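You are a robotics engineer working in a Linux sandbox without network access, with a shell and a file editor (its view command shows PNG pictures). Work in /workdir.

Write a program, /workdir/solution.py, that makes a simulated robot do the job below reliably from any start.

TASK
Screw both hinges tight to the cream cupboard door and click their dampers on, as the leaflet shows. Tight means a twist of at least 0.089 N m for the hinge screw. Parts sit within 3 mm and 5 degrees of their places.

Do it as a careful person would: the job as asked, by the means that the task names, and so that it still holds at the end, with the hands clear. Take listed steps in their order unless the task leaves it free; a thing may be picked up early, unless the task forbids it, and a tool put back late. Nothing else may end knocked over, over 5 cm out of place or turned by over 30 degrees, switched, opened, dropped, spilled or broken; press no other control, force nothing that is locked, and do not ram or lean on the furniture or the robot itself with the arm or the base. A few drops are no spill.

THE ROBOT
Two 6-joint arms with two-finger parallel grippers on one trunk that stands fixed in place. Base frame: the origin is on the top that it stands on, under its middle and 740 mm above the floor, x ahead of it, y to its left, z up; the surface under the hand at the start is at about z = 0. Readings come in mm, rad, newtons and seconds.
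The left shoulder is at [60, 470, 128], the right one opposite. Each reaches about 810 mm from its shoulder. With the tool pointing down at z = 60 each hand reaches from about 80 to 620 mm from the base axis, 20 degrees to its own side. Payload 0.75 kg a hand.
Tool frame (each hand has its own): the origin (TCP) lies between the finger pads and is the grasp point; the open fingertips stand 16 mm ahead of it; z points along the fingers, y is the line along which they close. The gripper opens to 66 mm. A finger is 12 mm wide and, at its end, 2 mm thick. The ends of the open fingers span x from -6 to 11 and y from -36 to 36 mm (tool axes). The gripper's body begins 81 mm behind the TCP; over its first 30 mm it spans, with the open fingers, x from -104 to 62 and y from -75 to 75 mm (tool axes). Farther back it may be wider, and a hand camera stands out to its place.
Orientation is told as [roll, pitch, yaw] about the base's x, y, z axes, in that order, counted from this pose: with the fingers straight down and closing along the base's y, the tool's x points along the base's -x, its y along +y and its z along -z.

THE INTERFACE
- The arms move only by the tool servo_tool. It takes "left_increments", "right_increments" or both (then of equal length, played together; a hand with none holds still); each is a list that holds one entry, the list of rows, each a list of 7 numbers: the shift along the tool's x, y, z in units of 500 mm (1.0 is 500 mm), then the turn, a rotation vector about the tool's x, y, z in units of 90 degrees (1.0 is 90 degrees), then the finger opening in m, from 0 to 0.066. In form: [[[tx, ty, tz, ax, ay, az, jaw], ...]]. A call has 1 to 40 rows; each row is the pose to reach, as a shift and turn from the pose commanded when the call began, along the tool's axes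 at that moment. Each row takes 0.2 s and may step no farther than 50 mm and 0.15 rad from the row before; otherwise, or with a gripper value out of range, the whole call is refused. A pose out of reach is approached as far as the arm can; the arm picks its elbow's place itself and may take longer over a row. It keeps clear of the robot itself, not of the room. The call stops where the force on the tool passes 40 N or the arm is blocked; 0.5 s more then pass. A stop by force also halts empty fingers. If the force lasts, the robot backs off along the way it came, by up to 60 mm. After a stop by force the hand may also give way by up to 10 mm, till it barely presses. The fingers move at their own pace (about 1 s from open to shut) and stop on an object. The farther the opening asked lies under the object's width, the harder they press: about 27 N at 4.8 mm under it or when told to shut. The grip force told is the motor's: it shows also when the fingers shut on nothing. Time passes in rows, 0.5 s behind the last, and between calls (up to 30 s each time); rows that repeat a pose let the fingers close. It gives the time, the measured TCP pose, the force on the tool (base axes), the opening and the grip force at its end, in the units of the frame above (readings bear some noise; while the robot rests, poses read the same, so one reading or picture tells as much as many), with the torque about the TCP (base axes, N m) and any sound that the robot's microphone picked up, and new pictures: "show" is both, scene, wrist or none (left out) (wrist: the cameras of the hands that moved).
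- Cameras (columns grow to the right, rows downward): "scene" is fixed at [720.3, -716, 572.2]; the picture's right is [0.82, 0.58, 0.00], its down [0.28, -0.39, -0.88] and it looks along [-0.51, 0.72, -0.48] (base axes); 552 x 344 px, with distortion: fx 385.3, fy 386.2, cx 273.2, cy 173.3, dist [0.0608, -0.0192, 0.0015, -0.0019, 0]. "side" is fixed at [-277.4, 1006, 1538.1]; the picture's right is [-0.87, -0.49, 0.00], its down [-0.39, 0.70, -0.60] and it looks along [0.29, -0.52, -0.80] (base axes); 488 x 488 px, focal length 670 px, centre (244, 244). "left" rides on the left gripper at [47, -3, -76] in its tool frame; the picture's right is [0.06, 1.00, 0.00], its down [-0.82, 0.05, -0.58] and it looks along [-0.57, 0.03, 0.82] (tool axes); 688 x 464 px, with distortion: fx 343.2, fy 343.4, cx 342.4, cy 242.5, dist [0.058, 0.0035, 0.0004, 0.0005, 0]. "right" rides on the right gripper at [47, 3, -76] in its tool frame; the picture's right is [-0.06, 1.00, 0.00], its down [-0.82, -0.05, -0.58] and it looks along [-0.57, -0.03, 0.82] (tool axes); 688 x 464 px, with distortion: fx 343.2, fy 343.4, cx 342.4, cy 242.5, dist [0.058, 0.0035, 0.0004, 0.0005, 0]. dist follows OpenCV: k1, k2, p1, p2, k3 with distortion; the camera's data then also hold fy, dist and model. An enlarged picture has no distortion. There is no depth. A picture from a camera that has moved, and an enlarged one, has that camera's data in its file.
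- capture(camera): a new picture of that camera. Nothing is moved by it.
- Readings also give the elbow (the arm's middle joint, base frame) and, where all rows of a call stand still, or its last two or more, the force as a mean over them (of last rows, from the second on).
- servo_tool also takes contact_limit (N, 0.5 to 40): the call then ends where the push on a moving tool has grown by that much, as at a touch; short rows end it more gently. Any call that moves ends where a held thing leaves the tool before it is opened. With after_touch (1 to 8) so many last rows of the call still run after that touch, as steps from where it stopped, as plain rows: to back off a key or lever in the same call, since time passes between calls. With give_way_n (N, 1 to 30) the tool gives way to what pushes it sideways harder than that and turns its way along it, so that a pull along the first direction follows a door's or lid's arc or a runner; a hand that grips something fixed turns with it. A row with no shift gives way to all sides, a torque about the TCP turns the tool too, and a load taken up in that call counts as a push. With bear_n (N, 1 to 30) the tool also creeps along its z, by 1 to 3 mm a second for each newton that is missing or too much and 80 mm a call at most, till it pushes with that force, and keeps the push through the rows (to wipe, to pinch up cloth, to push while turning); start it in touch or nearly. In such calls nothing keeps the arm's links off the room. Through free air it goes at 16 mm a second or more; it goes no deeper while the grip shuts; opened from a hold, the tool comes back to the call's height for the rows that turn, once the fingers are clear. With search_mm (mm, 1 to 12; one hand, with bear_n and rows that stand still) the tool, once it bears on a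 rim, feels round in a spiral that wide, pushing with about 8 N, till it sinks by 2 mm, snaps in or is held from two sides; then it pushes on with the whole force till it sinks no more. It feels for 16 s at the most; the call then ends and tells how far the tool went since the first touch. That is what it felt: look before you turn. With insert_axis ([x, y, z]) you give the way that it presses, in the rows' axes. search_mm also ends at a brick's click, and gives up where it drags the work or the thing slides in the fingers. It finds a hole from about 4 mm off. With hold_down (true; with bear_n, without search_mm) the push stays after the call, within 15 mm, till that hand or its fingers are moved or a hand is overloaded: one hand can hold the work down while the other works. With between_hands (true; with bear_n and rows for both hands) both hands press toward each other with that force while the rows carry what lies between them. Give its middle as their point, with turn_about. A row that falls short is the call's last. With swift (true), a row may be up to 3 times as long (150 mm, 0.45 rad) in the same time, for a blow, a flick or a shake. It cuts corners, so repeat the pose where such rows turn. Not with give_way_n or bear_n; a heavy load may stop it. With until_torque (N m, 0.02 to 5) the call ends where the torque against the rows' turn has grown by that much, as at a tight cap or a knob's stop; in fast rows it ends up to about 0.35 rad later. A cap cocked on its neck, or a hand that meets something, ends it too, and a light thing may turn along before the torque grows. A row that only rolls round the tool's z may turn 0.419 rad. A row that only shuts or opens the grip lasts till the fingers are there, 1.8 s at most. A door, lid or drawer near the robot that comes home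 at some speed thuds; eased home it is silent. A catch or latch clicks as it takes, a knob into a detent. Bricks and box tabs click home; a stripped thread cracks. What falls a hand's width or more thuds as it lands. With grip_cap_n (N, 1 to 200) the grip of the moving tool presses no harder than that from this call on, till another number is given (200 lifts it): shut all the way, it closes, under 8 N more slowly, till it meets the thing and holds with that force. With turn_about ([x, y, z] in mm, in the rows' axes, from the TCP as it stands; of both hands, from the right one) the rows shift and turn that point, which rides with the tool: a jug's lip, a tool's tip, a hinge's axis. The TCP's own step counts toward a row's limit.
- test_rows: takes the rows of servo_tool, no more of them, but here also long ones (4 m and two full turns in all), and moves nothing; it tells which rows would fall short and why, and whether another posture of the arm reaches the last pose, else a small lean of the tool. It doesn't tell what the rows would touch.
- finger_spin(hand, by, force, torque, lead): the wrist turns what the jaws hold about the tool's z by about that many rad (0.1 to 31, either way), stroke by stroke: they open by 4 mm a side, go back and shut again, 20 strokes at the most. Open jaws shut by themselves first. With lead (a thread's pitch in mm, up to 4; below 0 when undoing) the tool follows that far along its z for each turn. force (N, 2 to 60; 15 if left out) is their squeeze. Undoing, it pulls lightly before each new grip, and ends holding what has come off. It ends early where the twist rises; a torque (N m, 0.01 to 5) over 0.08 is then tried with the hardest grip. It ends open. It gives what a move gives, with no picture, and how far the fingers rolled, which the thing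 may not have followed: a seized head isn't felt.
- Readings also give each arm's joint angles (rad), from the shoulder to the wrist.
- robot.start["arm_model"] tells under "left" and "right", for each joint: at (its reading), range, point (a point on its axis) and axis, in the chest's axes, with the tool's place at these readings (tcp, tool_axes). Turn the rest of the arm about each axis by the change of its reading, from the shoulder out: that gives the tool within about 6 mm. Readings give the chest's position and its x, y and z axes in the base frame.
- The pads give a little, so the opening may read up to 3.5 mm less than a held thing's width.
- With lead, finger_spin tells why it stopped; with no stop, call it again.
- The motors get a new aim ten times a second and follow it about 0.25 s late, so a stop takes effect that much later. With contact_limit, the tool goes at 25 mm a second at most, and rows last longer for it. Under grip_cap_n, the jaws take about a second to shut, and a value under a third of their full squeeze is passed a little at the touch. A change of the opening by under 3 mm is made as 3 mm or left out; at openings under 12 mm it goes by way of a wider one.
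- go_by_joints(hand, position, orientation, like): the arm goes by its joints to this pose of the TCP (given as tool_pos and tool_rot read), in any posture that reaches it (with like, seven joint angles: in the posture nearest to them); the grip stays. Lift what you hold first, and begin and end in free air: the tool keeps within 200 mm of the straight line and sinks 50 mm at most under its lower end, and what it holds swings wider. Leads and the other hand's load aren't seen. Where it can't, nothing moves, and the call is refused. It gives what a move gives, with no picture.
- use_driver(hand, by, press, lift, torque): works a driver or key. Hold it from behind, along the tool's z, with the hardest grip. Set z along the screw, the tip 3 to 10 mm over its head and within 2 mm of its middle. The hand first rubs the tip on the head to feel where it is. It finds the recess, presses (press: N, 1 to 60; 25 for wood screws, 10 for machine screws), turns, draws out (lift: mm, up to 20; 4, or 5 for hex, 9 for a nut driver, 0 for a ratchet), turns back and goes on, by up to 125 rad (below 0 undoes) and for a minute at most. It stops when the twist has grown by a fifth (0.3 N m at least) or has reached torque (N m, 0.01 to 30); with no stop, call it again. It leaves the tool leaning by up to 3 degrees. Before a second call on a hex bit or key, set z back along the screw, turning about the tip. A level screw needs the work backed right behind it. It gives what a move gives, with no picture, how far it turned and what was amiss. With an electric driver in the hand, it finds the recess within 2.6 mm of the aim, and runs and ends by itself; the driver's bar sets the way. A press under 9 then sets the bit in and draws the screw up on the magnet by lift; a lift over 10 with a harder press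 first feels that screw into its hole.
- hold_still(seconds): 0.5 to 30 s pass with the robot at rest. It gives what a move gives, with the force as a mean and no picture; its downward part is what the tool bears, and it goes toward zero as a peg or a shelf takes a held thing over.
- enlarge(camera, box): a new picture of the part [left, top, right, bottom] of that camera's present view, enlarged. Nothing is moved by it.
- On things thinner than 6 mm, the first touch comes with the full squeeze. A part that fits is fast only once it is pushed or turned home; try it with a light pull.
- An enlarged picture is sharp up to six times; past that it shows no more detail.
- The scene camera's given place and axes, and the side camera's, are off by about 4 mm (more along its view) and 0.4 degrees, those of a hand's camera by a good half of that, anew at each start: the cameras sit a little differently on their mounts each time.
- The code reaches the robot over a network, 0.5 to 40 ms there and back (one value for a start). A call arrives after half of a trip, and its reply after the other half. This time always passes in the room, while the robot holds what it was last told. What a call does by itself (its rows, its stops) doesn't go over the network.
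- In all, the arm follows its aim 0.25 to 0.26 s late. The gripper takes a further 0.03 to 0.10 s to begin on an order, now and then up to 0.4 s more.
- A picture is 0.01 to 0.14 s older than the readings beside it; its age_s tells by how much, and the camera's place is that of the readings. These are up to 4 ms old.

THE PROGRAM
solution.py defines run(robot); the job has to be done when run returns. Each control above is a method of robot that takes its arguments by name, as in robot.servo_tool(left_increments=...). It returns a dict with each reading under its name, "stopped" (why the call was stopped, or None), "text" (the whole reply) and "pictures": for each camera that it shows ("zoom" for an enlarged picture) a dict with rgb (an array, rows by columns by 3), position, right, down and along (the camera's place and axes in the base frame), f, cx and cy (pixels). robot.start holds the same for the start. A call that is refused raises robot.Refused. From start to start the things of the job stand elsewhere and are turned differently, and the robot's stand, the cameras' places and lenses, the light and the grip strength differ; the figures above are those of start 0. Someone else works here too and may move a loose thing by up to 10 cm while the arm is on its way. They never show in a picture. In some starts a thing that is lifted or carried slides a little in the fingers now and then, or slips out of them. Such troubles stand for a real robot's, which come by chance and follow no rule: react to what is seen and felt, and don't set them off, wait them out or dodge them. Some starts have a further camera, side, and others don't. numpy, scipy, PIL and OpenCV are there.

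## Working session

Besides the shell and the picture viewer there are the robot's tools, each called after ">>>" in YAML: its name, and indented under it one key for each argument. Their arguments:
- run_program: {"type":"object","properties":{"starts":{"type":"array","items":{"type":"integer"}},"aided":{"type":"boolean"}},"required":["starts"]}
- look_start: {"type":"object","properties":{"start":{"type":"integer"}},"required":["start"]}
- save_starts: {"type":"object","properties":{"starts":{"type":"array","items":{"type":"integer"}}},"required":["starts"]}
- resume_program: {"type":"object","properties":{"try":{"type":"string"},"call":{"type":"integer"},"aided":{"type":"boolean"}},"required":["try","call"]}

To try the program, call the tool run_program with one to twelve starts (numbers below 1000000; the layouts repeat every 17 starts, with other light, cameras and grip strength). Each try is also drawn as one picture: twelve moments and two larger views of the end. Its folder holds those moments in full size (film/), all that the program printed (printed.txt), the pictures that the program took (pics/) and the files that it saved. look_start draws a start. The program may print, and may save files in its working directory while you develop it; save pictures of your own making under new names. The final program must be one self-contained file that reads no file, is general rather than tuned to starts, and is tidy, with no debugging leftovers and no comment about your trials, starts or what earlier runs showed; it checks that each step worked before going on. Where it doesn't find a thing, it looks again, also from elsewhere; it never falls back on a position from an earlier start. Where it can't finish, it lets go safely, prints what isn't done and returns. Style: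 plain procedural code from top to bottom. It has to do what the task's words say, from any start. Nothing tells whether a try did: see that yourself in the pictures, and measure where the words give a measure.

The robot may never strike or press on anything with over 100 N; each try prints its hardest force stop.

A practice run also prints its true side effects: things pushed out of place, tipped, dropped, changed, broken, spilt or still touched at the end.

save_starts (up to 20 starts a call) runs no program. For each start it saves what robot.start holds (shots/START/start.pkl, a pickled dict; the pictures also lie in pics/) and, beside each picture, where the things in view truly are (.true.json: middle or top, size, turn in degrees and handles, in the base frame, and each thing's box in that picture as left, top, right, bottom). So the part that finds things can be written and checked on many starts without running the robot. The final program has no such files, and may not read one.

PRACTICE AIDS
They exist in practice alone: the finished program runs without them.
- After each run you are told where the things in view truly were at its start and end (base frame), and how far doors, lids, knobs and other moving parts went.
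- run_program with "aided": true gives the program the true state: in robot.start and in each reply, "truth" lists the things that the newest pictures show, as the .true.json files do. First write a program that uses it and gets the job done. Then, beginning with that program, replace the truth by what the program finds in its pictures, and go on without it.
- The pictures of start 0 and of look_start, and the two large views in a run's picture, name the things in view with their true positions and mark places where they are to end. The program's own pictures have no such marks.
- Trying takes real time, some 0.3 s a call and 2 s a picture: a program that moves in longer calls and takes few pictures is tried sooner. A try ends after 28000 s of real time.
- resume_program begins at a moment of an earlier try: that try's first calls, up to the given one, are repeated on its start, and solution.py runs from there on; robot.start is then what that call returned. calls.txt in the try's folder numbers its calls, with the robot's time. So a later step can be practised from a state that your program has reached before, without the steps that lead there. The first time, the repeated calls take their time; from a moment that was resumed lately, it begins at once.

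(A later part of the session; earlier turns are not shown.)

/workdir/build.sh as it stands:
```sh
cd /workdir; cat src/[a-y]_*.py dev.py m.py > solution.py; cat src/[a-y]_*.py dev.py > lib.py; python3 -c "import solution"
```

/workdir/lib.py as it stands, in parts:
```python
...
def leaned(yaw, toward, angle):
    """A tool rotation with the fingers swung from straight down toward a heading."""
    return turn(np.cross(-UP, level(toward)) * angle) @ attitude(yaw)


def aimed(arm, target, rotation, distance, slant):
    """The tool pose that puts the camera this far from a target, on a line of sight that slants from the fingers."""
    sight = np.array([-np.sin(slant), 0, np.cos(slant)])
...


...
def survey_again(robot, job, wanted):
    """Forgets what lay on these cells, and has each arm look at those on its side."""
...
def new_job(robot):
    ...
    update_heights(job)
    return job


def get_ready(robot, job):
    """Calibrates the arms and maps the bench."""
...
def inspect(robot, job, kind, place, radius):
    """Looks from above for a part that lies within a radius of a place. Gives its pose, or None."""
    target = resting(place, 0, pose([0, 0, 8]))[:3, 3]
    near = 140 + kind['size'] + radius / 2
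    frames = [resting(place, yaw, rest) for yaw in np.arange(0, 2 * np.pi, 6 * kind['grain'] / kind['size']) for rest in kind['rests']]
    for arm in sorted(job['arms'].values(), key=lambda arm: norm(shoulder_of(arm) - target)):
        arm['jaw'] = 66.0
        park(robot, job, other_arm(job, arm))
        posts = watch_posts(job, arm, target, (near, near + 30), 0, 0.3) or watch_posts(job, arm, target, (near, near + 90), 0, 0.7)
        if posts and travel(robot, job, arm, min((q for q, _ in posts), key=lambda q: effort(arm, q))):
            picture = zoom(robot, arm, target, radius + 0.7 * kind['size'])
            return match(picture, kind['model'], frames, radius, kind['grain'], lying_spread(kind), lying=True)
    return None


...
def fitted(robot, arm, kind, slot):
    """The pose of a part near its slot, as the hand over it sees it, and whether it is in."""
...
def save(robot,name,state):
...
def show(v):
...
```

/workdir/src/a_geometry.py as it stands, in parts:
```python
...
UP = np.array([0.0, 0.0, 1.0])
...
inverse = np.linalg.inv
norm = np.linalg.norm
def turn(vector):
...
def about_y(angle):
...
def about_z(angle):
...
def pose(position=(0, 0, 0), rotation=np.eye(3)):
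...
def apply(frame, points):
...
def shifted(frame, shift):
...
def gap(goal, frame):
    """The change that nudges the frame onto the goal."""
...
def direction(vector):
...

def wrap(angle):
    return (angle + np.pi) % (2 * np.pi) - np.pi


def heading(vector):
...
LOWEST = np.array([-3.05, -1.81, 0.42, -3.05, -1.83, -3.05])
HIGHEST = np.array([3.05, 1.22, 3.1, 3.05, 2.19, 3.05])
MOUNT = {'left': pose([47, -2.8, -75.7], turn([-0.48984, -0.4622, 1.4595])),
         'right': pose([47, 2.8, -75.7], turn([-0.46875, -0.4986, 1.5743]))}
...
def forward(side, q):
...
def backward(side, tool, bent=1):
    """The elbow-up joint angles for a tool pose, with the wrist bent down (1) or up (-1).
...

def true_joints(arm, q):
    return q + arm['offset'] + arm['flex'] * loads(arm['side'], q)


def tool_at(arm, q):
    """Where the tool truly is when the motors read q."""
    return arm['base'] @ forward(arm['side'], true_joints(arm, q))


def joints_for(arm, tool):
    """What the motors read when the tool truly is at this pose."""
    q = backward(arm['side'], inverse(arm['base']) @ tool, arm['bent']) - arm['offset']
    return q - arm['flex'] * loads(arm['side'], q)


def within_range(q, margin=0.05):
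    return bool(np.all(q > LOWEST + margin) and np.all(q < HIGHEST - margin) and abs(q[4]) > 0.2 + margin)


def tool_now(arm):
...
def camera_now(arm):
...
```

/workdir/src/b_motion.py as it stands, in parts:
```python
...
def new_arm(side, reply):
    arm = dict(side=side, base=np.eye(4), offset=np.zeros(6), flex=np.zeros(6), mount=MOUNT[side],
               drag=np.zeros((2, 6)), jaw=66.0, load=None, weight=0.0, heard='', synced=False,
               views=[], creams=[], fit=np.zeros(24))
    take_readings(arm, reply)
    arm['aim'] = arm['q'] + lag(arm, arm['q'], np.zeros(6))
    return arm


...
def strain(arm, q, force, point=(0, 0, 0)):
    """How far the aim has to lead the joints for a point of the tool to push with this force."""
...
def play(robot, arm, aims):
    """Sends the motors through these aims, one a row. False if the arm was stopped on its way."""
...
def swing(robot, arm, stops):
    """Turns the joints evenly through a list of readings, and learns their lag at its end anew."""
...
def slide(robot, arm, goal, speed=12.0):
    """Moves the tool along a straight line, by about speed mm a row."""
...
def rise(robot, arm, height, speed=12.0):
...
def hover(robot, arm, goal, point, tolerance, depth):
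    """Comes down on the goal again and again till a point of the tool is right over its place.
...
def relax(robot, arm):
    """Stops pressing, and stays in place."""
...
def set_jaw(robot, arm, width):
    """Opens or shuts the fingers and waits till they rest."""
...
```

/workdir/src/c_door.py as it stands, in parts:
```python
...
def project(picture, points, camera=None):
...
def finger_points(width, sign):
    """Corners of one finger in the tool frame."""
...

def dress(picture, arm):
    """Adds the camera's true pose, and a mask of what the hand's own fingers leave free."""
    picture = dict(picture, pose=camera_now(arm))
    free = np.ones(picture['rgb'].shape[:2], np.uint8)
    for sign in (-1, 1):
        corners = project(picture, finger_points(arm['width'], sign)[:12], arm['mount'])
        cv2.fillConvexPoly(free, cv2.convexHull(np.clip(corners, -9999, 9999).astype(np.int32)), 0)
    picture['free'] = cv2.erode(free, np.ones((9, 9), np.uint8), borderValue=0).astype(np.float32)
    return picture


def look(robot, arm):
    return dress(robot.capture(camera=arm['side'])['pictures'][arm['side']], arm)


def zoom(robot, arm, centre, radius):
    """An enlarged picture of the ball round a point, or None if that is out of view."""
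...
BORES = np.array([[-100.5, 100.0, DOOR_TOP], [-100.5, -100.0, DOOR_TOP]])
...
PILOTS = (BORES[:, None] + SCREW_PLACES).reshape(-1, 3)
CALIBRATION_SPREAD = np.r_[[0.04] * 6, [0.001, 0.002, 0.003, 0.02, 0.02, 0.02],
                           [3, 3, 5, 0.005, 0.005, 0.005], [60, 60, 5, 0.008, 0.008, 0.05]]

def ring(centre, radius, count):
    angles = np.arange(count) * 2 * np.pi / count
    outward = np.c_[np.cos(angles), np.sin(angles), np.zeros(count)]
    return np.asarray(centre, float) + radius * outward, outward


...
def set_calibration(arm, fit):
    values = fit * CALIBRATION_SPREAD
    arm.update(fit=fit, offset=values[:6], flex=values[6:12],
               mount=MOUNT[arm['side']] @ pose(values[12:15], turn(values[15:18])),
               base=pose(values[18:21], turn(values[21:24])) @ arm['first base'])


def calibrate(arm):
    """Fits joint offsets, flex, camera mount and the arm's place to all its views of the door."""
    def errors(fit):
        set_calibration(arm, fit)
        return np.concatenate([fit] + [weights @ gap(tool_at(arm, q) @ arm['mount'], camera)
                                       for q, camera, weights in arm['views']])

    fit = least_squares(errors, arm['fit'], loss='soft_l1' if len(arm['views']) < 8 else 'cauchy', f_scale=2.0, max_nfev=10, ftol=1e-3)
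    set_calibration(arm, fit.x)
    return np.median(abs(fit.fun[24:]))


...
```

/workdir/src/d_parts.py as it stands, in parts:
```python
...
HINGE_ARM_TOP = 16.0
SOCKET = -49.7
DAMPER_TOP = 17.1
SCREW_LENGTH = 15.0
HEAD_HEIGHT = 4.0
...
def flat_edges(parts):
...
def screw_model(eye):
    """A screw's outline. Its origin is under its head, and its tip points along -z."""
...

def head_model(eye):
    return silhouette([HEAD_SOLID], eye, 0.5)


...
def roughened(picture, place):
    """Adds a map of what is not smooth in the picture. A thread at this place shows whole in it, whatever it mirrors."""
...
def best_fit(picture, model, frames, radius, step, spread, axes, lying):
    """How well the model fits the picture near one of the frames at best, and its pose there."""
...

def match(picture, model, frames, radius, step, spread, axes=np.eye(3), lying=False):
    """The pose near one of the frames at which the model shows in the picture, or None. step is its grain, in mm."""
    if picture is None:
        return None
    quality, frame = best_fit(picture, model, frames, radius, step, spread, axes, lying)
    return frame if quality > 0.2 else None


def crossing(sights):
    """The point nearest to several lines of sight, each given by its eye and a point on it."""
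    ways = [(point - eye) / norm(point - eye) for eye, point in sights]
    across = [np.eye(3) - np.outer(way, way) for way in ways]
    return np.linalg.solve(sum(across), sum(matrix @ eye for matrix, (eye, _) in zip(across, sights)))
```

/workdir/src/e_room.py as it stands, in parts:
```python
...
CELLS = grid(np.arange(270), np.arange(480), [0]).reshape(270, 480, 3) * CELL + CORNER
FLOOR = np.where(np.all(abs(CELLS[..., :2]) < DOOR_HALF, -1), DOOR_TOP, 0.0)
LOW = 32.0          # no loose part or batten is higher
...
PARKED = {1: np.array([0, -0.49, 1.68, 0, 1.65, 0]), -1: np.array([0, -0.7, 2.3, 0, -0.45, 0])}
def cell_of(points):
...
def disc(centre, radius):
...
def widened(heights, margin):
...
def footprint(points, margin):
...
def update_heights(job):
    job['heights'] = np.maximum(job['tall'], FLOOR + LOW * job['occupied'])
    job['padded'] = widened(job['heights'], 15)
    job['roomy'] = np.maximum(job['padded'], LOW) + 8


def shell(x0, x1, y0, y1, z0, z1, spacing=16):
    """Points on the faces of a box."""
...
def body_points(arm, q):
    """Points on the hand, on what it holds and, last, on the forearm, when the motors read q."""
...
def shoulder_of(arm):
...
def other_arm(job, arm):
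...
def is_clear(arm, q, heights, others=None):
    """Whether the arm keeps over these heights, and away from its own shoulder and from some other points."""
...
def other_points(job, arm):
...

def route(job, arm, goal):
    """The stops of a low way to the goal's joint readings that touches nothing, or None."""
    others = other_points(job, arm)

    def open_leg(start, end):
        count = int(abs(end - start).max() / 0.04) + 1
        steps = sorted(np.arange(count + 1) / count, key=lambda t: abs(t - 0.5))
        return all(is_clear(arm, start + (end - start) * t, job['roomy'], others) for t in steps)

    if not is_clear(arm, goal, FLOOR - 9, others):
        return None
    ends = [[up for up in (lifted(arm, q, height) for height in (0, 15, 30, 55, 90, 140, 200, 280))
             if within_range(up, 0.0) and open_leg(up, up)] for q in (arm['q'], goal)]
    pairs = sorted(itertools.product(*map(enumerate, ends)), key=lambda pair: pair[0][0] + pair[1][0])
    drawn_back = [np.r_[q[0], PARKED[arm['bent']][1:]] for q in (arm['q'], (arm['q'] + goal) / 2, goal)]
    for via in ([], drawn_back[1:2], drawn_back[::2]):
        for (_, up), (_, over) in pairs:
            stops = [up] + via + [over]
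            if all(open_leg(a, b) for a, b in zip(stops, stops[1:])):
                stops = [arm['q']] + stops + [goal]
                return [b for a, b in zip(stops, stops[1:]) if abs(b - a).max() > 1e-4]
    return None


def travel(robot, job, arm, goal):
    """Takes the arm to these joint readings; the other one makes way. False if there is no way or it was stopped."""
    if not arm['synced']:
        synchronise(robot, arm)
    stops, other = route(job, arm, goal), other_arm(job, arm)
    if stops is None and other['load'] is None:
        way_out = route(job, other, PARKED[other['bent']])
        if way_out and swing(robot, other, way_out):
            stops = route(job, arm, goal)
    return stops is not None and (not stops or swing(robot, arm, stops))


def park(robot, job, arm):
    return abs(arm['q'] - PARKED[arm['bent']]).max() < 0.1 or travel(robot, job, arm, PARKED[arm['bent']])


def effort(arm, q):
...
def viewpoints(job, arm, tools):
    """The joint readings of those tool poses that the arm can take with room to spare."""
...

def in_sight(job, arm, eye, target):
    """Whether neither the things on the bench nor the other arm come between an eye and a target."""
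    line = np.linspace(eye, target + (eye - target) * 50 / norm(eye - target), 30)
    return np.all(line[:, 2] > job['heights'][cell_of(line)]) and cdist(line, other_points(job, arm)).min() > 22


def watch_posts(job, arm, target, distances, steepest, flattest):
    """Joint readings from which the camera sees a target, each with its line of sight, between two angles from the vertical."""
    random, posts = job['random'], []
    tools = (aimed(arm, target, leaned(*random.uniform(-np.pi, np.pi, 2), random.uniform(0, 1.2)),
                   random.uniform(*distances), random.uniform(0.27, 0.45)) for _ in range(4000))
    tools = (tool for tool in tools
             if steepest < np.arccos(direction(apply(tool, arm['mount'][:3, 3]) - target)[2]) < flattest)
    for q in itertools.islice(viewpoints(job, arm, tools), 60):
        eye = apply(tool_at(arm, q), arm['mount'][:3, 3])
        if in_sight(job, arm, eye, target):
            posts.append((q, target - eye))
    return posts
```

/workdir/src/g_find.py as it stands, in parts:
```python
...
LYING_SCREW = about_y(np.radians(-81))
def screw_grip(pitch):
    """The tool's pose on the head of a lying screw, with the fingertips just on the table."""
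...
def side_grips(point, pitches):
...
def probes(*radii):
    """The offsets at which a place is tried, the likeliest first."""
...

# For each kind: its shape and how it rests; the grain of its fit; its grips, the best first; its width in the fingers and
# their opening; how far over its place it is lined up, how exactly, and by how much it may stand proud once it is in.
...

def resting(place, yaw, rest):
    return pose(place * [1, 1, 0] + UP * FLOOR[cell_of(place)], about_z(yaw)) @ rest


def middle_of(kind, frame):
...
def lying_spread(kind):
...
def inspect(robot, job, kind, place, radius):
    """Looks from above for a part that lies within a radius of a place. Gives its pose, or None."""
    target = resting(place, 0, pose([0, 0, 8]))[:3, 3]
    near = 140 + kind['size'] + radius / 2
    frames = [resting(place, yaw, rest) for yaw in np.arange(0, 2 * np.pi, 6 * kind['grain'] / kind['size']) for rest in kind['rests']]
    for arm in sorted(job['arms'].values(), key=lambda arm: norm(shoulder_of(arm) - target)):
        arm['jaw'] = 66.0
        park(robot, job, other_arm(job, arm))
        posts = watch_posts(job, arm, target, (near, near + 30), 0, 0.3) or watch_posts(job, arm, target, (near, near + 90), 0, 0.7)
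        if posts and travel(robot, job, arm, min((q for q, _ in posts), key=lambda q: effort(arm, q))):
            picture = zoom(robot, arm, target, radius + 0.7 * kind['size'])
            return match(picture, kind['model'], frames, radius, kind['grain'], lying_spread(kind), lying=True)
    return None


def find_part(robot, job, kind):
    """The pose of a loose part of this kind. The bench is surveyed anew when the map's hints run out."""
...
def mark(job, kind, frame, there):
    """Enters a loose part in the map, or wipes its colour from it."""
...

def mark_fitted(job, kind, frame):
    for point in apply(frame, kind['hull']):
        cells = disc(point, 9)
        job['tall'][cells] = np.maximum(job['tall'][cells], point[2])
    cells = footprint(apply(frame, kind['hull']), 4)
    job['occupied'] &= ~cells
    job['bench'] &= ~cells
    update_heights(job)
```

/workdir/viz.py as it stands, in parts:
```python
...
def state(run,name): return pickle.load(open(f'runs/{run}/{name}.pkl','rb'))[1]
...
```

```bash
cd /workdir && cp -r src src_old2 && python3 - <<'E'
import re
def sub(path,old,new,count=1):
    s=open(path).read(); assert old in s,(path,old); open(path,'w').write(s.replace(old,new) if count==0 else s.replace(old,new,count))
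def between(path,a,b,new):
    s=open(path).read(); i=s.index(a); j=s.index(b,i) if b else len(s); open(path,'w').write(s[:i]+new+s[j:])
A='src/a_geometry.py'
between(A,"def true_joints","def within_range",'''def tool_at(arm, q):
    """Where the tool truly is when the motors read q."""
    return arm['base'] @ forward(arm['side'], q + arm['offset'])


def joints_for(arm, tool):
    """What the motors read when the tool truly is at this pose."""
    return backward(arm['side'], inverse(arm['base']) @ tool, arm['bent']) - arm['offset']


''')
sub(A,'''def wrap(angle):''','''def aligned(origin, axis, like):
    """The pose at an origin whose z runs along an axis, and whose y is nearest to that of another pose."""
    z = direction(axis)
    x = direction(np.cross(like[:3, 1], z))
    return pose(origin, np.column_stack([x, np.cross(z, x), z]))


def swivelled(frame, pivot, rotation):
    """The frame turned about one of its points and its own axes."""
    return frame @ pose(pivot, rotation) @ pose(-np.array(pivot))


def wrap(angle):''')
sub('src/b_motion.py',"offset=np.zeros(6), flex=np.zeros(6), ","offset=np.zeros(6), ")
sub('src/b_motion.py',"fit=np.zeros(24))","fit=np.zeros(18), failures=[])")
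C='src/c_door.py'
between(C,"CALIBRATION_SPREAD =","def ring",'''CALIBRATION_SPREAD = np.r_[[0.04] * 6, [3, 3, 5, 0.005, 0.005, 0.005], [60, 60, 5, 0.008, 0.008, 0.05]]


''')
between(C,"    arm.update(fit=fit","def calibrate",'''    arm.update(fit=fit, offset=values[:6], mount=MOUNT[arm['side']] @ pose(values[6:9], turn(values[9:12])),
               base=pose(values[12:15], turn(values[15:])) @ arm['first base'])


''')
sub(C,"joint offsets, flex, camera","joint offsets, camera"); sub(C,"fit.fun[24:]","fit.fun[18:]")
between(C,"def dress","def look",'''def without_fingers(picture, arm):
    """The picture with this arm's fingers taken out of its mask of free pixels."""
    free = picture['free'].astype(np.uint8)
    for sign in (-1, 1):
        corners = project(picture, apply(tool_now(arm), finger_points(arm['width'], sign)[:12]))
        cv2.fillConvexPoly(free, cv2.convexHull(np.clip(corners, -9999, 9999).astype(np.int32)), 0)
    return dict(picture, free=cv2.erode(free, np.ones((9, 9), np.uint8), borderValue=0).astype(np.float32))


def dress(picture, arm):
    """Adds the camera's true pose, and a mask of what the hand's own fingers leave free."""
    return without_fingers(dict(picture, pose=camera_now(arm), free=np.ones(picture['rgb'].shape[:2])), arm)


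''')
D='src/d_parts.py'
sub(D,'''def head_model(eye):''','''def shank_model(eye):
    """What shows of a screw below the fingers that hold it."""
    edges = screw_model(eye)
    return [column[edges[0][:, 2] < -3] for column in edges]


def screw_hole_model(eye):
    """The rim of a screw's hole in the flange of a hinge."""
    return flat_edges([ring([0, 0, 0], 3.2, 36)])


def head_model(eye):''')
between(D,"def match(",None,'''def match(picture, model, frames, radius, step, spread, axes=np.eye(3), lying=False):
    """The pose near one of the frames at which the model shows in the picture, or None. step is its grain, in mm."""
    if picture is None:
        return None
    quality, frame = best_fit(picture, model, frames, radius, step, spread, axes, lying)
    return frame if quality > 0.36 else None


def register(picture, arm, model, frame, radius, step):
    """Shifts the arm's calibration and its picture till a thing that is known to be at this pose shows there."""
    found = match(picture, model, [frame], radius, step, [1, 1, 1, 0, 0, 0])
    if found is not None:
        sight, error = direction((frame - picture['pose'])[:3, 3]), (found - frame)[:3, 3]
        arm['base'] = shifted(arm['base'], sight * (error @ sight) - error)
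        picture['pose'] = camera_now(arm)
    return found is not None


def placed_by_two_views(first, frame, second, again, length):
    """The pose of a rod that shows at a frame in one picture, moved along the lines of sight till it fits another too."""
    eye, other_eye = first['pose'][:3, 3], second['pose'][:3, 3]
    across = np.cross(again[:3, 2], again[:3, 3] - other_eye)
    start, end = (eye + sight * (across @ (other_eye - eye)) / (across @ sight)
                  for sight in apply(frame, [[0, 0, 0], [0, 0, length]]) - eye)
    return aligned(start, (end - start) / length, frame)
''')
R='src/e_room.py'
sub(R,"true_joints(arm, q)","q + arm['offset']")
sub(R,"    job['roomy'] = np.maximum(job['padded'], LOW) + 8\n","    job['roomy'] = np.maximum(job['padded'], LOW) + 8\n    job['snug'] = np.maximum(job['heights'], LOW) + 3\n")
sub(R,'''def route(job, arm, goal):
    """The stops of a low way to the goal's joint readings that touches nothing, or None."""
    others = other_points(job, arm)
''','''def route(job, arm, goal, heights):
    """The stops of a low way over these heights to the goal's joint readings, or None."""
    others = other_points(job, arm)
''')
sub(R,"start + (end - start) * t, job['roomy'], others)","start + (end - start) * t, heights, others)")
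between(R,"    stops, other = route(job","def park",'''    stops, other = route(job, arm, goal, job['roomy']), other_arm(job, arm)
    if stops is None and other['load'] is None:
        way_out = route(job, other, PARKED[other['bent']], job['roomy'])
        if way_out and swing(robot, other, way_out):
            stops = route(job, arm, goal, job['roomy'])
    if stops is None:
        stops = route(job, arm, goal, job['snug'])
    return stops is not None and (not stops or swing(robot, arm, stops))


''')
between(R,"\n\ndef in_sight","def watch_posts",'''def in_sight(job, eye, target):
    """Whether no tall thing and no fitted part comes between an eye and a target."""
    line = np.linspace(eye, target + direction(eye - target) * 8, 80)
    return np.all(line[:, 2] > job['tall'][cell_of(line)])


''')
between(R,"    for q in itertools.islice(viewpoints(job, arm, tools), 60):",None,'''    others = other_points(job, arm)
    for q in itertools.islice(viewpoints(job, arm, tools), 80):
        eye = apply(tool_at(arm, q), arm['mount'][:3, 3])
        if in_sight(job, eye, target) and cdist(np.linspace(eye, target + direction(eye - target) * 50, 30), others).min() > 22:
            posts.append((q, direction(target - eye)))
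    return posts
''')
G='src/g_find.py'
between(G,"# For each kind:","def resting",'''def slips(pivot, pitches, skews=(0,)):
    """The ways in which a part may have turned in the fingers, about its own axes."""
    return [swivelled(pose(), pivot, turn([skew, pitch, 0])) for pitch in pitches for skew in skews]


def kind_of_part(**traits):
    return dict(traits, hull=np.vstack([shell(*box) for box in traits['boxes']]))


# For each kind: its shape and how it rests; the grain of its fit; its grips, the best first; its width in the fingers and
# their opening; how it may shift in them; how far over its place it is lined up, and how exactly.
HINGE = kind_of_part(
    name='hinge', model=hinge_model, colour='metal', size=108, patch=60, grain=2.0,
    boxes=[(-18, 19, -32, 32, -2, 0), (-16, 16, -16, 16, -14, -2), (-88, -9, -8, 8, 2, HINGE_ARM_TOP)],
    rests=[pose([0, 0, 17], about_y(-0.21)), pose([0, 0, 14])], wobble=[2, 0.05, 0.08],
    grips=side_grips([-35, 0, 17], (0, 0.3, -0.3, 0.55, -0.55)), width=16.2, opening=38, touch=0,
    slips=slips([-35, 0, 7], (0, -0.12, 0.12, -0.25, 0.25)), slack=[3, 0.6, 3, 0.015, 0.1, 0.015],
    nose=[0, 0, -14], turns=[0], lead_in=14, accuracy=0.6)
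SCREW = kind_of_part(
    name='screw', model=screw_model, colour='metal', size=20, patch=15, grain=0.6,
    boxes=[(-4, 4, -4, 4, -SCREW_LENGTH, HEAD_HEIGHT)],
    rests=[pose([0, 0, 4.4], LYING_SCREW)], wobble=[0.4, 0.08, 0.08],
    grips=[screw_grip(pitch) for pitch in (0.61, 0.66, 0.56, 0.3, 0, -0.3)], width=7.9, opening=20, touch=3,
    slips=slips([0, 0, 2], (0, -0.2, 0.2), (0, -0.08, 0.08, -0.16, 0.16, -0.24, 0.24)), slack=[0.7, 0.7, 0.5, 0.1, 0.08, 0.1],
    nose=[0, 0, -SCREW_LENGTH], turns=np.arange(36) * np.pi / 18, lead_in=9.5, accuracy=0.3)
DAMPER = kind_of_part(
    name='damper', model=damper_model, colour='orange', size=56, patch=27, grain=1.2,
    boxes=[(-21, 34, -11, 11, 0, DAMPER_TOP)], rests=[pose()], wobble=[0.8, 0.02, 0.02],
    grips=side_grips([0, 0, 21], (0, 0.25, -0.25, 0.5, -0.5)), width=22.3, opening=42, touch=0,
    slips=slips([0, 0, 11], (0, -0.12, 0.12, -0.25, 0.25)), slack=[3, 0.6, 2, 0.015, 0.08, 0.015],
    nose=[0, 0, 0], turns=[0], lead_in=10, accuracy=0.5)


''')
between(G,"def mark_fitted",None,'''def mark_fitted(job, kind, frame):
    for box in kind['boxes']:
        corners = apply(frame, shell(*box))
        job['tall'] = np.maximum(job['tall'], footprint(corners, 3) * corners[:, 2].max())
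    cells = footprint(apply(frame, kind['hull']), 6)
    job['occupied'] &= ~cells
    job['bench'] &= ~cells
    update_heights(job)
''')
sub(G,'''    for arm in sorted(job['arms'].values(), key=lambda arm: norm(shoulder_of(arm) - target)):
        arm['jaw'] = 66.0
''','''    for arm in sorted(job['arms'].values(), key=lambda arm: norm(shoulder_of(arm) - target)):
        arm['jaw'] = 66.0
        set_calibration(arm, arm['fit'])
''')
E
cat > src/h_handle.py <<'E'
# ---------------------------------------------------------------- choosing grips

APPROACH = 40.0         # the height over a grip from which a hand looks at it


def crowding(job, arm, tool, jaw):
    """How awkward this pose is for the hand, by its joints and the things about; infinite if it can't be taken."""
    q, raised = joints_for(arm, tool), joints_for(arm, shifted(tool, UP * APPROACH))
    if not (within_range(q, 0.09) and within_range(raised, 0.06)) or abs(q - raised).max() > 0.6:
        return np.inf
    hand = dict(arm, jaw=jaw, load=None)
    points = body_points(hand, q)
    finger_ends = norm(points - tool[:3, 3], axis=1) < jaw / 2 + 25
    depths = job['heights'][cell_of(points)] - points[:, 2]
    if depths[~finger_ends].max() > -3 or not is_clear(hand, q, np.maximum(job['tall'], FLOOR) - 3):
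        return np.inf
    near_misses = np.clip(job['padded'][cell_of(points)] + 6 - points[:, 2], 0, 10)[~finger_ends]
    limits = np.r_[q - LOWEST, HIGHEST - q, abs(q[4]) - 0.2]
    return (0.01 * np.maximum(depths[finger_ends], 0).sum() + 0.02 * near_misses.sum() + 20 * np.maximum(0.3 - limits, 0).sum()
            + sum(6 * np.exp(-(norm(q - failure) / 0.25) ** 2) for failure in arm['failures']))


def best_place(job, arm, kind, grip, slot):
    """The cost and pose of the easiest way in which the arm can set a part into a slot with this grip."""
    ways = [(np.inf, None)]
    for place in (slot @ pose(rotation=about_z(angle)) for angle in kind['turns']):
        eye = apply(place @ grip, arm['mount'][:3, 3]) + UP * kind['lead_in']
        if kind is not SCREW or in_sight(job, eye, apply(slot, SCREW_HOLE)):
            ways.append((crowding(job, arm, place @ grip, kind['opening']), place))
    return min(ways, key=lambda way: way[0])


def list_ways(job, kind, slots):
    """For each arm and grip that can fill one of the slots, the earlier the better: cost, arm, grip and slot."""
    ways = []
    for arm, (rank, grip) in itertools.product(job['arms'].values(), enumerate(kind['grips'])):
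        costs = [best_place(job, arm, kind, grip, slot)[0] + 0.7 * rank + 10 * order for order, slot in enumerate(slots)]
        if min(costs) < np.inf:
            ways.append((min(costs), arm, grip, int(np.argmin(costs))))
    return ways


def direct_way(job, kind, frame, ways):
    """The cheapest of the ways for a part that lies at this pose."""
    ways = [(cost + crowding(job, arm, frame @ grip, kind['opening']), arm, grip, slot) for cost, arm, grip, slot in ways]
    return min([(np.inf, None, None, None)] + ways, key=lambda way: way[0])


def relay_way(job, kind, frame, takers, ways):
    """Cost, arm, grip and a free spot where one of the takers can lay the part down so that it can be fitted from there."""
    free = job['bench'] & (widened(job['occupied'] | ~job['bench'], 18 + kind['size'] / 10) == 0)
    cells, best = CELLS[free], (np.inf, None, None, None)
    nearness = np.exp(-norm(cells - middle_of(kind, frame), axis=1) / (3 * kind['size'] + 60))
    found = 0
    for place in job['random'].choice(cells, 1500, p=nearness / nearness.sum()) if len(cells) and takers else []:
        spot = resting(place, job['random'].uniform(-np.pi, np.pi), kind['rests'][0])
        if not free[cell_of(apply(spot, kind['hull']))].all():
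            continue
        cost = direct_way(job, kind, spot, ways)[0] + norm((spot - frame)[:3, 3]) / 100 + FLOOR[cell_of(place)] / 9
        for first_cost, arm, grip in takers if cost < np.inf else []:
            total = cost + first_cost + crowding(job, arm, spot @ grip, kind['opening'])
            best = min(best, (total, arm, grip, spot), key=lambda way: way[0])
        found += cost < np.inf and best[0] < np.inf
        if found > 40:
            break
    return best


def choose_way(job, kind, frame, ways):
    """The arm and grip for a loose part, and the slot that it goes to; no slot if it has to be laid down first."""
    cost, arm, grip, index = direct_way(job, kind, frame, ways)
    if cost < min([way[0] for way in ways] + [np.inf]) + 6:
        return arm, grip, index
    takers = [(crowding(job, taker, frame @ hold, kind['opening']) + 0.3 * rank, taker, hold)
              for taker in job['arms'].values() for rank, hold in enumerate(kind['grips'])]
    relay = relay_way(job, kind, frame, [taker for taker in takers if taker[0] < np.inf], ways)
    return (arm, grip, index) if cost <= relay[0] + 1 else (relay[1], relay[2], None)


# ---------------------------------------------------------------- picking up and laying down


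def holding(arm):
    return arm['load'] is not None and abs(arm['width'] - arm['load']['width']) < 1.5 + 0.08 * arm['load']['width']


def load_now(arm):
    return tool_now(arm) @ arm['held']


def find_load(picture, arm, model):
    """Measures in a picture of the hand's own camera how the load sits in the fingers. False if it doesn't show."""
    kind, frame = arm['load'], load_now(arm)
    if kind is SCREW and picture is not None:
        picture = roughened(picture, frame[:3, 3])
    found = match(picture, model, [frame @ slip for slip in kind['slips']], 6, 0.5 * kind['grain'], kind['slack'], tool_now(arm)[:3, :3])
    if found is not None:
        arm['held'] = inverse(tool_now(arm)) @ (aligned(found[:3, 3], found[:3, 2], tool_now(arm)) if kind is SCREW else found)
    return found is not None


def check_grip(robot, arm):
    kind = arm['load']
    return holding(arm) and find_load(zoom(robot, arm, middle_of(kind, load_now(arm)), 0.55 * kind['size'] + 4), arm, kind['model'])


def let_go(robot, arm, height=APPROACH):
    """Opens the fingers without a jerk and takes the hand up and away."""
    opening, arm['load'], arm['weight'] = arm['load']['opening'], None, 0.0
    relax(robot, arm)
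    set_jaw(robot, arm, opening)
    rise(robot, arm, height, 8)
    set_jaw(robot, arm, 66)


def approach(robot, job, arm, kind, frame, grip):
    """Takes the open hand over a part that was seen at this pose. Gives its pose as seen from there, or None."""
    arm['jaw'] = 66.0
    set_calibration(arm, arm['fit'])
    if not travel(robot, job, arm, joints_for(arm, shifted(frame @ grip, UP * APPROACH))):
        return None
    middle = middle_of(kind, frame)
    frames = [swivelled(pose(), middle, about_z(step * 6 * kind['grain'] / kind['size'])) @ frame for step in range(-4, 5)]
    return match(zoom(robot, arm, middle, 0.55 * kind['size'] + 12), kind['model'], frames, 12, 0.7 * kind['grain'], lying_spread(kind), lying=True)


def pick(robot, job, arm, kind, frame, grip):
    """Takes up the part under the hand. False if the grip fails."""
    arm['jaw'], above = kind['opening'], 6 + kind['lead_in'] / 2
    plunge = hover(robot, arm, shifted(frame @ grip, UP * above), [0, 0, 12], 0.4 + kind['accuracy'], above + kind['touch'])
    arm['load'], arm['held'] = kind, inverse(grip)
    if plunge and play(robot, arm, plunge):
        set_jaw(robot, arm, 0)
    if not holding(arm):
        let_go(robot, arm)
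        return False
    mark(job, kind, frame, False)
    rise(robot, arm, 28, 6)
    check_grip(robot, arm)
    return True


def carry(robot, job, arm, place):
    """Takes the load to a pose and measures its grip there."""
    return holding(arm) and travel(robot, job, arm, joints_for(arm, place @ inverse(arm['held']))) and check_grip(robot, arm)


def lay_down(robot, job, arm, ways):
    """Lays the load on a free spot from which it can be fitted. Gives its pose there, or None if it was lost."""
    kind, spot = arm['load'], None
    for _ in range(4):
        if holding(arm):
            spot = relay_way(job, kind, load_now(arm), [(0, arm, inverse(arm['held']))], ways)[3]
        if spot is not None and holding(arm):
            carry(robot, job, arm, shifted(spot, UP * 25))
            if norm(gap(spot, load_now(arm))[:2]) < 20 + 0.2 * kind['size']:
                break
        spot = None
    if holding(arm):
        if spot is None or not within_range(joints_for(arm, spot @ inverse(arm['held'])), 0.0):
            points = body_points(arm, arm['q'])
            spot = shifted(load_now(arm), -UP * (points[:, 2] - np.maximum(FLOOR, job['tall'])[cell_of(points)]).min())
        slide(robot, arm, shifted(spot @ inverse(arm['held']), -UP * 2.5), 6)
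    placed = holding(arm)
    let_go(robot, arm, APPROACH if placed else 5)
    if placed:
        mark(job, kind, spot, True)
    return spot if placed else None


# ---------------------------------------------------------------- fitting parts

SCREW_HOLE = np.array([0, 0, -9.8])         # the hole in the flange, from under the head of a screw that stands in it


def line_up(robot, arm, place, depth):
    """Holds the load's nose right over where it is at this place. Gives the aims that take it that much deeper, or None."""
    kind = arm['load']
    goal = shifted(place, UP * kind['lead_in']) @ inverse(arm['held'])
    return hover(robot, arm, goal, apply(arm['held'], kind['nose']), kind['accuracy'], kind['lead_in'] + depth)


def nose_miss(arm, place):
    return apply(load_now(arm), arm['load']['nose']) - apply(place, arm['load']['nose'])


def set_in(robot, job, arm, slot, play_left):
    """Lowers the load into a slot, a little off the middle if it stays out by more than some play. The fingers stay shut."""
    kind = arm['load']
    if best_place(job, arm, kind, inverse(arm['held']), slot)[0] == np.inf or not carry(robot, job, arm, shifted(slot, UP * 30)):
        return False
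    for offset in probes(1.3):
        for _ in range(3):
            if crowding(job, arm, slot @ inverse(arm['held']), kind['opening']) == np.inf:
                return False
            plunge, before = line_up(robot, arm, shifted(slot, offset), 3.5), nose_miss(arm, slot)
            if not plunge or not check_grip(robot, arm):
                return False
            if norm(nose_miss(arm, slot) - before) < 2 * kind['accuracy']:
                break
        play(robot, arm, plunge)
        if holding(arm) and nose_miss(arm, slot)[2] < play_left:
            return True
        rise(robot, arm, kind['lead_in'], 5)
        if not check_grip(robot, arm):
            return False
    return False


def seen_near(robot, arm, kind, slot):
    """The pose of a part at or near its slot, as the hand over it sees it, or None."""
    picture = zoom(robot, arm, middle_of(kind, slot), 0.55 * kind['size'] + 10)
    return match(picture, kind['model'], [slot], 6, 0.6 * kind['grain'], [2, 2, 2, 0.06, 0.06, 0.06])


def is_in(frame, slot):
    return frame is not None and norm(gap(slot, frame)[:3]) < 3 and norm(gap(slot, frame)[3:]) < 0.07


def fit_hinge(robot, job, arm, slot):
    """Sets the held hinge into its bore and lets go. True if it then lies flat in it."""
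    if not set_in(robot, job, arm, slot, 2.5):
        return False
    let_go(robot, arm)
    return is_in(seen_near(robot, arm, HINGE, slot), slot)


def post_watcher(robot, job, watcher, target, first_eye):
    """Takes a hand to where its camera sees a target from low down, across the line of sight of a first eye."""
    sideways = direction(np.cross(UP, target - first_eye))
    posts = [(q, abs(direction(sight[:2]) @ sideways[:2])) for q, sight in watch_posts(job, watcher, target, (170, 270), 0.8, 1.2)]
    posts.sort(key=lambda post: 0.02 * effort(watcher, post[0]) - post[1])
    set_calibration(watcher, watcher['fit'])
    return any(travel(robot, job, watcher, q) for q, across in posts[:4] if across > 0.6)


def sight_screw(robot, arm, watcher, hole):
    """Measures the held screw against its hole in the pictures of both hands. False if one of them fails to show them."""
    own, side = (zoom(robot, viewer, hole[:3, 3] + UP * 9, 19) for viewer in (arm, watcher))
    if not (register(own, arm, screw_hole_model, hole, 4, 0.3) and find_load(own, arm, screw_model)
            and register(side, watcher, screw_hole_model, hole, 4, 0.3)):
        return False
    frame, side = load_now(arm), without_fingers(roughened(side, hole[:3, 3]), arm)
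    frames = [swivelled(frame, [0, 0, -8], about_y(pitch)) for pitch in np.arange(-4, 5) * 0.08]
    again = match(side, shank_model, frames, 5, 0.3, [1, 1, 1, 0.05, 0.05, 0.05])
    if again is not None:
        arm['held'] = inverse(tool_now(arm)) @ placed_by_two_views(own, frame, side, again, -SCREW_LENGTH)
    return again is not None


def push_screw_in(robot, job, arm, watcher, place):
    """Lines the held screw up with its hole and pushes it in. False if the hand has to go about it in another way."""
    hole, watching = pose(apply(place, SCREW_HOLE)), False
    for attempt in range(10):
        if not holding(arm) or crowding(job, arm, place @ inverse(arm['held']), SCREW['opening']) == np.inf:
            break
        plunge = line_up(robot, arm, place, 3)
        watching = plunge and (watching or post_watcher(robot, job, watcher, hole[:3, 3], camera_now(arm)[:3, 3]))
        if not watching:
            break
        watching = sight_screw(robot, arm, watcher, hole)
        if watching and norm(nose_miss(arm, place)[:2]) < 0.45 + 0.05 * attempt and load_now(arm)[2, 2] > np.cos(0.1):
            play(robot, arm, plunge)
            if holding(arm) and find_load(zoom(robot, arm, place[:3, 3], 15), arm, started_model):
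                miss = gap(load_now(arm), place)
                if miss[2] < 1.4 and norm(miss[:2]) < 2:
                    return True
            rise(robot, arm, SCREW['lead_in'] + 3, 5)
            check_grip(robot, arm)
    rise(robot, arm, 12, 5)
    return False


def start_screw(robot, job, arm, slot):
    """Stands the held screw in its hole while the other hand watches, and lets go. True if it stays standing."""
    watcher = other_arm(job, arm)
    for _ in range(3):
        cost, place = best_place(job, arm, SCREW, inverse(arm['held']), slot)
        if cost == np.inf or not holding(arm):
            break
        if (park(robot, job, watcher) and carry(robot, job, arm, shifted(place, UP * 25))
                and push_screw_in(robot, job, arm, watcher, place)):
            let_go(robot, arm)
            picture = zoom(robot, watcher, slot[:3, 3], 15)
            frame = match(picture and roughened(picture, slot[:3, 3]), started_model, [slot], 3, 0.3, [1, 1, 1, 0.1, 0.1, 0.1])
            return frame is not None and frame[2, 2] > np.cos(0.2)
        arm['failures'].append(joints_for(arm, place @ inverse(arm['held'])))
    return False


def press_till_snap(robot, arm, point, forces):
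    """Pushes a point of the tool down harder and harder till something is heard to snap in."""
    aim = arm['aim']
    for force in forces:
        if 'snap' in arm['heard'] or not play(robot, arm, [aim + strain(arm, arm['q'], -UP * f, point) for f in (force - 2, force, force)]):
            break
    return 'snap' in arm['heard']


def click_damper_on(robot, job, arm, slot):
    arm['heard'] = ''
    if not set_in(robot, job, arm, slot, 6):
        return False
    press_till_snap(robot, arm, apply(arm['held'], DAMPER['nose']), (6, 10, 14, 18))
    let_go(robot, arm)
    return is_in(seen_near(robot, arm, DAMPER, slot), slot)


def find_again(robot, job, kind, place):
    """The pose of a part that was last known to be near this place. Without it, the map is renewed round the place."""
    frame = inspect(robot, job, kind, place, 16 + 0.4 * kind['size'])
    if frame is None:
        survey_again(robot, job, disc(place, 130 + kind['size'] / 2))
    return frame


def install(robot, job, kind, slots, fit):
    """Fills the slots with loose parts of a kind. Gives the slots that stay empty."""
    slots, frame = list(slots), None
    job['tried'][:] = False
    for _ in range(7 * len(slots) + 6):
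        frame = find_part(robot, job, kind) if slots and frame is None else frame
        if frame is None:
            break
        ways = list_ways(job, kind, slots)
        arm, grip, index = choose_way(job, kind, frame, ways)
        if arm is None:
            frame = None
            continue
        park(robot, job, other_arm(job, arm))
        seen = approach(robot, job, arm, kind, frame, grip)
        if seen is not None and crowding(job, arm, seen @ grip, kind['opening']) == np.inf:
            frame = seen
        elif seen is None or not pick(robot, job, arm, kind, seen, grip):
            arm['failures'].append(joints_for(arm, frame @ grip))
            frame = find_again(robot, job, kind, middle_of(kind, frame))
        elif index is not None and fit(robot, job, arm, slots[index]):
            mark_fitted(job, kind, slots.pop(index))
            frame = None
        else:
            frame = lay_down(robot, job, arm, ways) if arm['load'] else None
            if frame is None:
                frame = find_again(robot, job, kind, middle_of(kind, load_now(arm)))
    return slots
E
cat > m.py <<'E'
HINGE_SLOTS=[pose(b+UP*2.8) for b in BORES[::-1]]
SCREW_SLOTS=[pose(p+UP*12.6) for p in PILOTS]
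DAMPER_SLOTS=[h@pose([SOCKET,0,10.8]) for h in HINGE_SLOTS]
def main(robot):
    job=new_job(robot)
    print('ready',get_ready(robot,job),[(len(a['views']),round(calibrate(a),2)) for a in job['arms'].values()])
    save(robot,'cal',job)
    if install(robot,job,HINGE,HINGE_SLOTS,fit_hinge): return
    save(robot,'hinges',job)
    if install(robot,job,SCREW,SCREW_SLOTS,start_screw): return
    save(robot,'screws',job)
E
sh build.sh; cat > t2.py <<'E'
from viz import *
import time
def fresh(run,name='hinges'):
    j=state(run,name)
    for a in j['arms'].values():
        if len(a['fit'])==24: a['fit']=np.delete(a['fit'],range(6,12)); a['failures']=[]; calibrate(a)
    return j
if __name__=='__main__':
  for s in (0,1,16):
    j=fresh(f'041_start{s}','cal')
    for b in BORES: mark_fitted(j,HINGE,pose(b+UP*2.8))
    for a in j['arms'].values(): a['q']=PARKED[1].copy()
    for slot in [pose(p+UP*12.6) for p in PILOTS]:
        line='%d %s'%(s,slot[:2,3])
        for a in j['arms'].values():
            line+=' | '+a['side'][0]
            for pitch in (38,46,54,60):
                held=pose([2.5,0,14.5],about_y(np.radians(pitch-180)))
                c,pl=best_place(j,a,SCREW,inverse(held),slot)
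                line+=' %.1f'%c
                if pitch==46 and c<np.inf:
                    a['q']=joints_for(a,shifted(pl,UP*9.5)@inverse(held)); w=other_arm(j,a); tg=apply(slot,SCREW_HOLE); t=time.time()
                    P=watch_posts(j,w,tg,(170,270),0.8,1.2); sw=direction(np.cross(UP,tg-camera_now(a)[:3,3]))
                    ac=[abs(direction(x[:2])@sw[:2]) for q,x in P]
                    line+='(az %.0f posts %d/%d %.1fs)'%(np.degrees(heading(camera_now(a)[:3,3]-tg)),sum(np.array(ac)>0.8),len(P),time.time()-t); a['q']=PARKED[1].copy()
        print(line)
E
python3 t2.py
```

```text
0 [-94.5 124. ] | l 0.0 0.0(az 3 posts 0/12 0.3s) 0.0 0.0 | r inf 1.7(az -103 posts 3/61 0.2s) inf inf
0 [-94.5  76. ] | l 0.0 0.0(az -157 posts 0/0 0.4s) 0.0 0.1 | r 0.0 0.0(az -143 posts 3/50 0.3s) 0.0 0.1
0 [-94.5 -76. ] | l 0.0 0.0(az -157 posts 0/0 0.5s) 0.0 0.2 | r 0.0 0.0(az -163 posts 2/43 0.4s) 0.4 1.2
0 [ -94.5 -124. ] | l 0.0 0.0(az 53 posts 1/66 0.3s) 0.0 0.2 | r 0.0 0.0(az -163 posts 3/30 0.4s) 0.0 0.1
1 [-94.5 124. ] | l 0.0 0.0(az 11 posts 0/17 0.3s) 0.0 0.0 | r 0.0 0.0(az -61 posts 0/64 0.1s) 0.0 0.4
1 [-94.5  76. ] | l 0.0 0.0(az -159 posts 0/1 0.4s) 0.0 0.1 | r 0.0 0.0(az -161 posts 0/44 0.3s) 0.0 0.1
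1 [-94.5 -76. ] | l 0.0 0.0(az 61 posts 0/47 0.3s) 0.0 0.1 | r 0.0 0.0(az -161 posts 0/40 0.3s) 0.0 0.0
1 [ -94.5 -124. ] | l 0.0 0.0(az 91 posts 1/17 0.4s) 5.5 4.1 | r 0.0 0.0(az -161 posts 0/29 0.4s) 0.0 0.1
16 [-94.5 124. ] | l 0.0 0.0(az 12 posts 0/23 0.4s) 0.0 0.0 | r 0.0 0.0(az -62 posts 1/58 0.2s) 0.0 0.2
16 [-94.5  76. ] | l 0.0 0.0(az -158 posts 0/2 0.4s) 0.0 0.1 | r 0.0 0.0(az -162 posts 0/42 0.3s) 0.0 0.1
16 [-94.5 -76. ] | l 0.0 0.0(az 62 posts 1/41 0.3s) 0.0 0.0 | r 0.0 0.0(az -162 posts 0/36 0.4s) 0.0 0.0
16 [ -94.5 -124. ] | l 0.0 0.0(az 92 posts 2/19 0.5s) 5.7 4.3 | r 0.0 0.0(az 158 posts 0/0 0.4s) 0.3 3.0
```

```bash
cd /workdir && cat > ed.py <<'E'
def sub(path,old,new,count=1):
    s=open(path).read(); assert old in s,(path,old); open(path,'w').write(s.replace(old,new) if count==0 else s.replace(old,new,count))
def between(path,a,b,new):
    s=open(path).read(); i=s.index(a); j=s.index(b,i) if b else len(s); open(path,'w').write(s[:i]+new+s[j:])
A,B,C,D,R,F,G,H,I,Z=['src/%s.py'%n for n in 'a_geometry b_motion c_door d_parts e_room f_survey g_find h_handle i_driver z_run'.split()]
E
python3 - <<'E'
from ed import *
between(R,"def watch_posts",None,'''def watch_posts(job, arm, target, distances, tilts, headings=np.arange(36) * np.pi / 18):
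    """Joint readings from which the camera sees a target, each with its line of sight.

    The line takes one of the headings; its length and its tilt from the vertical lie within the given ranges.
    """
    random, others, posts = job['random'], other_points(job, arm), []
    for _ in range(2500):
        rotation = leaned(random.uniform(-np.pi, np.pi), random.choice(headings), random.uniform(*tilts))
        sight, distance, slant = rotation[:, 2], random.uniform(*distances), random.uniform(0.25, 0.8)
        q = joints_for(arm, aimed(arm, target, rotation @ about_y(slant), distance, slant))
        if (within_range(q, 0.1) and in_sight(job, target - sight * distance, target) and is_clear(arm, q, job['roomy'], others)
                and cdist(target - np.outer(np.arange(50, distance, 8), sight), others).min() > 22):
            posts.append((q, sight))
        if len(posts) > 40:
            break
    return posts
''')
sub(G,"watch_posts(job, arm, target, (near, near + 30), 0, 0.3) or watch_posts(job, arm, target, (near, near + 90), 0, 0.7)","watch_posts(job, arm, target, (near, near + 30), (0, 0.3)) or watch_posts(job, arm, target, (near, near + 90), (0, 0.7))")
between(H,"    sideways = direction(np.cross(UP, target - first_eye))","def sight_screw",'''    first = heading(target - first_eye)
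    set_calibration(watcher, watcher['fit'])
    posts = watch_posts(job, watcher, target, (160, 280), (0.7, 1.2), first + np.outer([-1, 1], np.arange(0.7, 2.5, 0.1)).ravel())
    posts.sort(key=lambda post: 0.02 * effort(watcher, post[0]) + 0.5 * abs(post[1][2]) - abs(np.sin(heading(post[1]) - first)))
    return any(travel(robot, job, watcher, q) for q, _ in posts[:4])


''')
E
sh build.sh; cat > t.py <<'E'
from t2 import *
for s in (0,16):
    j=fresh(f'041_start{s}','cal')
    for b in BORES: mark_fitted(j,HINGE,pose(b+UP*2.8))
    for a in j['arms'].values(): a['q']=PARKED[1].copy()
    for slot in [pose(p+UP*12.6) for p in PILOTS]:
        for a in j['arms'].values():
            held=pose([2.5,0,14.5],about_y(np.radians(48-180))); line='%d %s %s:'%(s,slot[1,3],a['side'][0]); w=other_arm(j,a); tg=apply(slot,SCREW_HOLE)
            for ang in np.arange(18)*np.pi/9:
                pl=slot@pose(rotation=about_z(ang)); tool=pl@inverse(held); eye=apply(tool,a['mount'][:3,3])+UP*9.5
                c=crowding(j,a,tool,20)
                if c<2 and in_sight(j,eye,tg):
                    a['q']=joints_for(a,shifted(tool,UP*9.5)); first=heading(tg-eye)
                    P=watch_posts(j,w,tg,(160,280),(0.7,1.2),first+np.outer([-1,1],np.arange(0.7,2.5,0.1)).ravel())
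                    line+=' %.0f:%d/%.2f'%(np.degrees(heading(eye-tg)),len(P),max([abs(np.sin(heading(x)-first)) for q,x in P]+[0]))
                    a['q']=PARKED[1].copy()
            print(line,' W az %.0f'%np.degrees(heading(shoulder_of(w)-tg)))
E
time python3 t.py
```

```text
0 124.0 l: -97:0/0.00 3:15/0.75 23:38/0.81 43:37/0.75 63:29/0.81 83:25/0.81 103:31/0.81 123:41/0.81 163:25/0.81  W az -113
0 124.0 r: -103:41/0.81  W az 137
0 76.0 l: -177:4/0.81 -157:0/0.00 -137:0/0.00 -117:0/0.00 -97:0/0.00 3:40/0.75 23:41/0.75 43:34/0.81 63:41/0.81 103:41/0.81 163:24/0.81  W az -114
0 76.0 r: -143:41/0.81 -103:41/0.81 -83:41/0.81  W az 132
0 -76.0 l: -177:0/0.00 43:32/0.81 63:41/0.81 83:33/0.81 103:29/0.81 163:2/0.81  W az -121
0 -76.0 r: 177:38/0.81 -163:41/0.81 157:15/0.81  W az 121
0 -124.0 l: 43:41/0.81 63:41/0.81 163:0/0.00  W az -124
0 -124.0 r: -163:41/0.81 -103:41/0.81  W az 119
16 124.0 l: 22:41/0.75 42:37/0.75 62:41/0.81 82:35/0.81 102:28/0.81 162:23/0.81  W az -115
16 124.0 r: -162:41/0.81 -62:41/0.81  W az 127
16 76.0 l: -178:17/0.81 -158:3/0.75 -138:0/0.00 22:41/0.75 42:41/0.81 62:41/0.81 102:41/0.81 162:26/0.81  W az -116
16 76.0 r: 178:41/0.81 -162:41/0.81 -82:41/0.81 -62:41/0.81 -42:41/0.81  W az 124
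16 -76.0 l: -178:5/0.75 62:39/0.81 82:34/0.81 142:2/0.75 162:1/0.68  W az -125
16 -76.0 r: 178:29/0.81 -162:41/0.81 118:0/0.00 138:0/0.00 158:7/0.81  W az 116
16 -124.0 l: 102:41/0.81 162:2/0.75  W az -129
16 -124.0 r: -162:41/0.81 98:0/0.00  W az 114
real	0m37.065s
user	0m37.066s
sys	0m0.067s
```

```bash
cd /workdir && sed -i "s/a\['q'\]=joints_for(a,shifted(tool,UP\*9.5));/a['q']=joints_for(a,shifted(tool,UP*9.5)); a['jaw']=8; w['jaw']=66;/; s/for s in (0,16)/for s in (16,)/" t.py && time python3 t.py
```

```text
16 124.0 l: 22:41/1.00 42:41/1.00 62:41/0.97 82:41/0.95 102:41/1.00 162:41/1.00  W az -115
16 124.0 r: -162:41/1.00 -62:41/1.00  W az 127
16 76.0 l: -178:41/1.00 -158:41/1.00 -138:20/1.00 22:41/1.00 42:41/1.00 62:41/0.99 102:41/1.00 162:41/1.00  W az -116
16 76.0 r: 178:41/1.00 -162:41/1.00 -82:41/1.00 -62:41/1.00 -42:41/1.00  W az 124
16 -76.0 l: -178:11/0.99 62:41/0.99 82:41/1.00 142:37/1.00 162:8/1.00  W az -125
16 -76.0 r: 178:41/1.00 -162:41/1.00 118:12/1.00 138:40/1.00 158:41/1.00  W az 116
16 -124.0 l: 102:41/1.00 162:12/1.00  W az -129
16 -124.0 r: -162:41/1.00 98:0/0.00  W az 114
real	0m10.366s
user	0m10.458s
sys	0m0.063s
```

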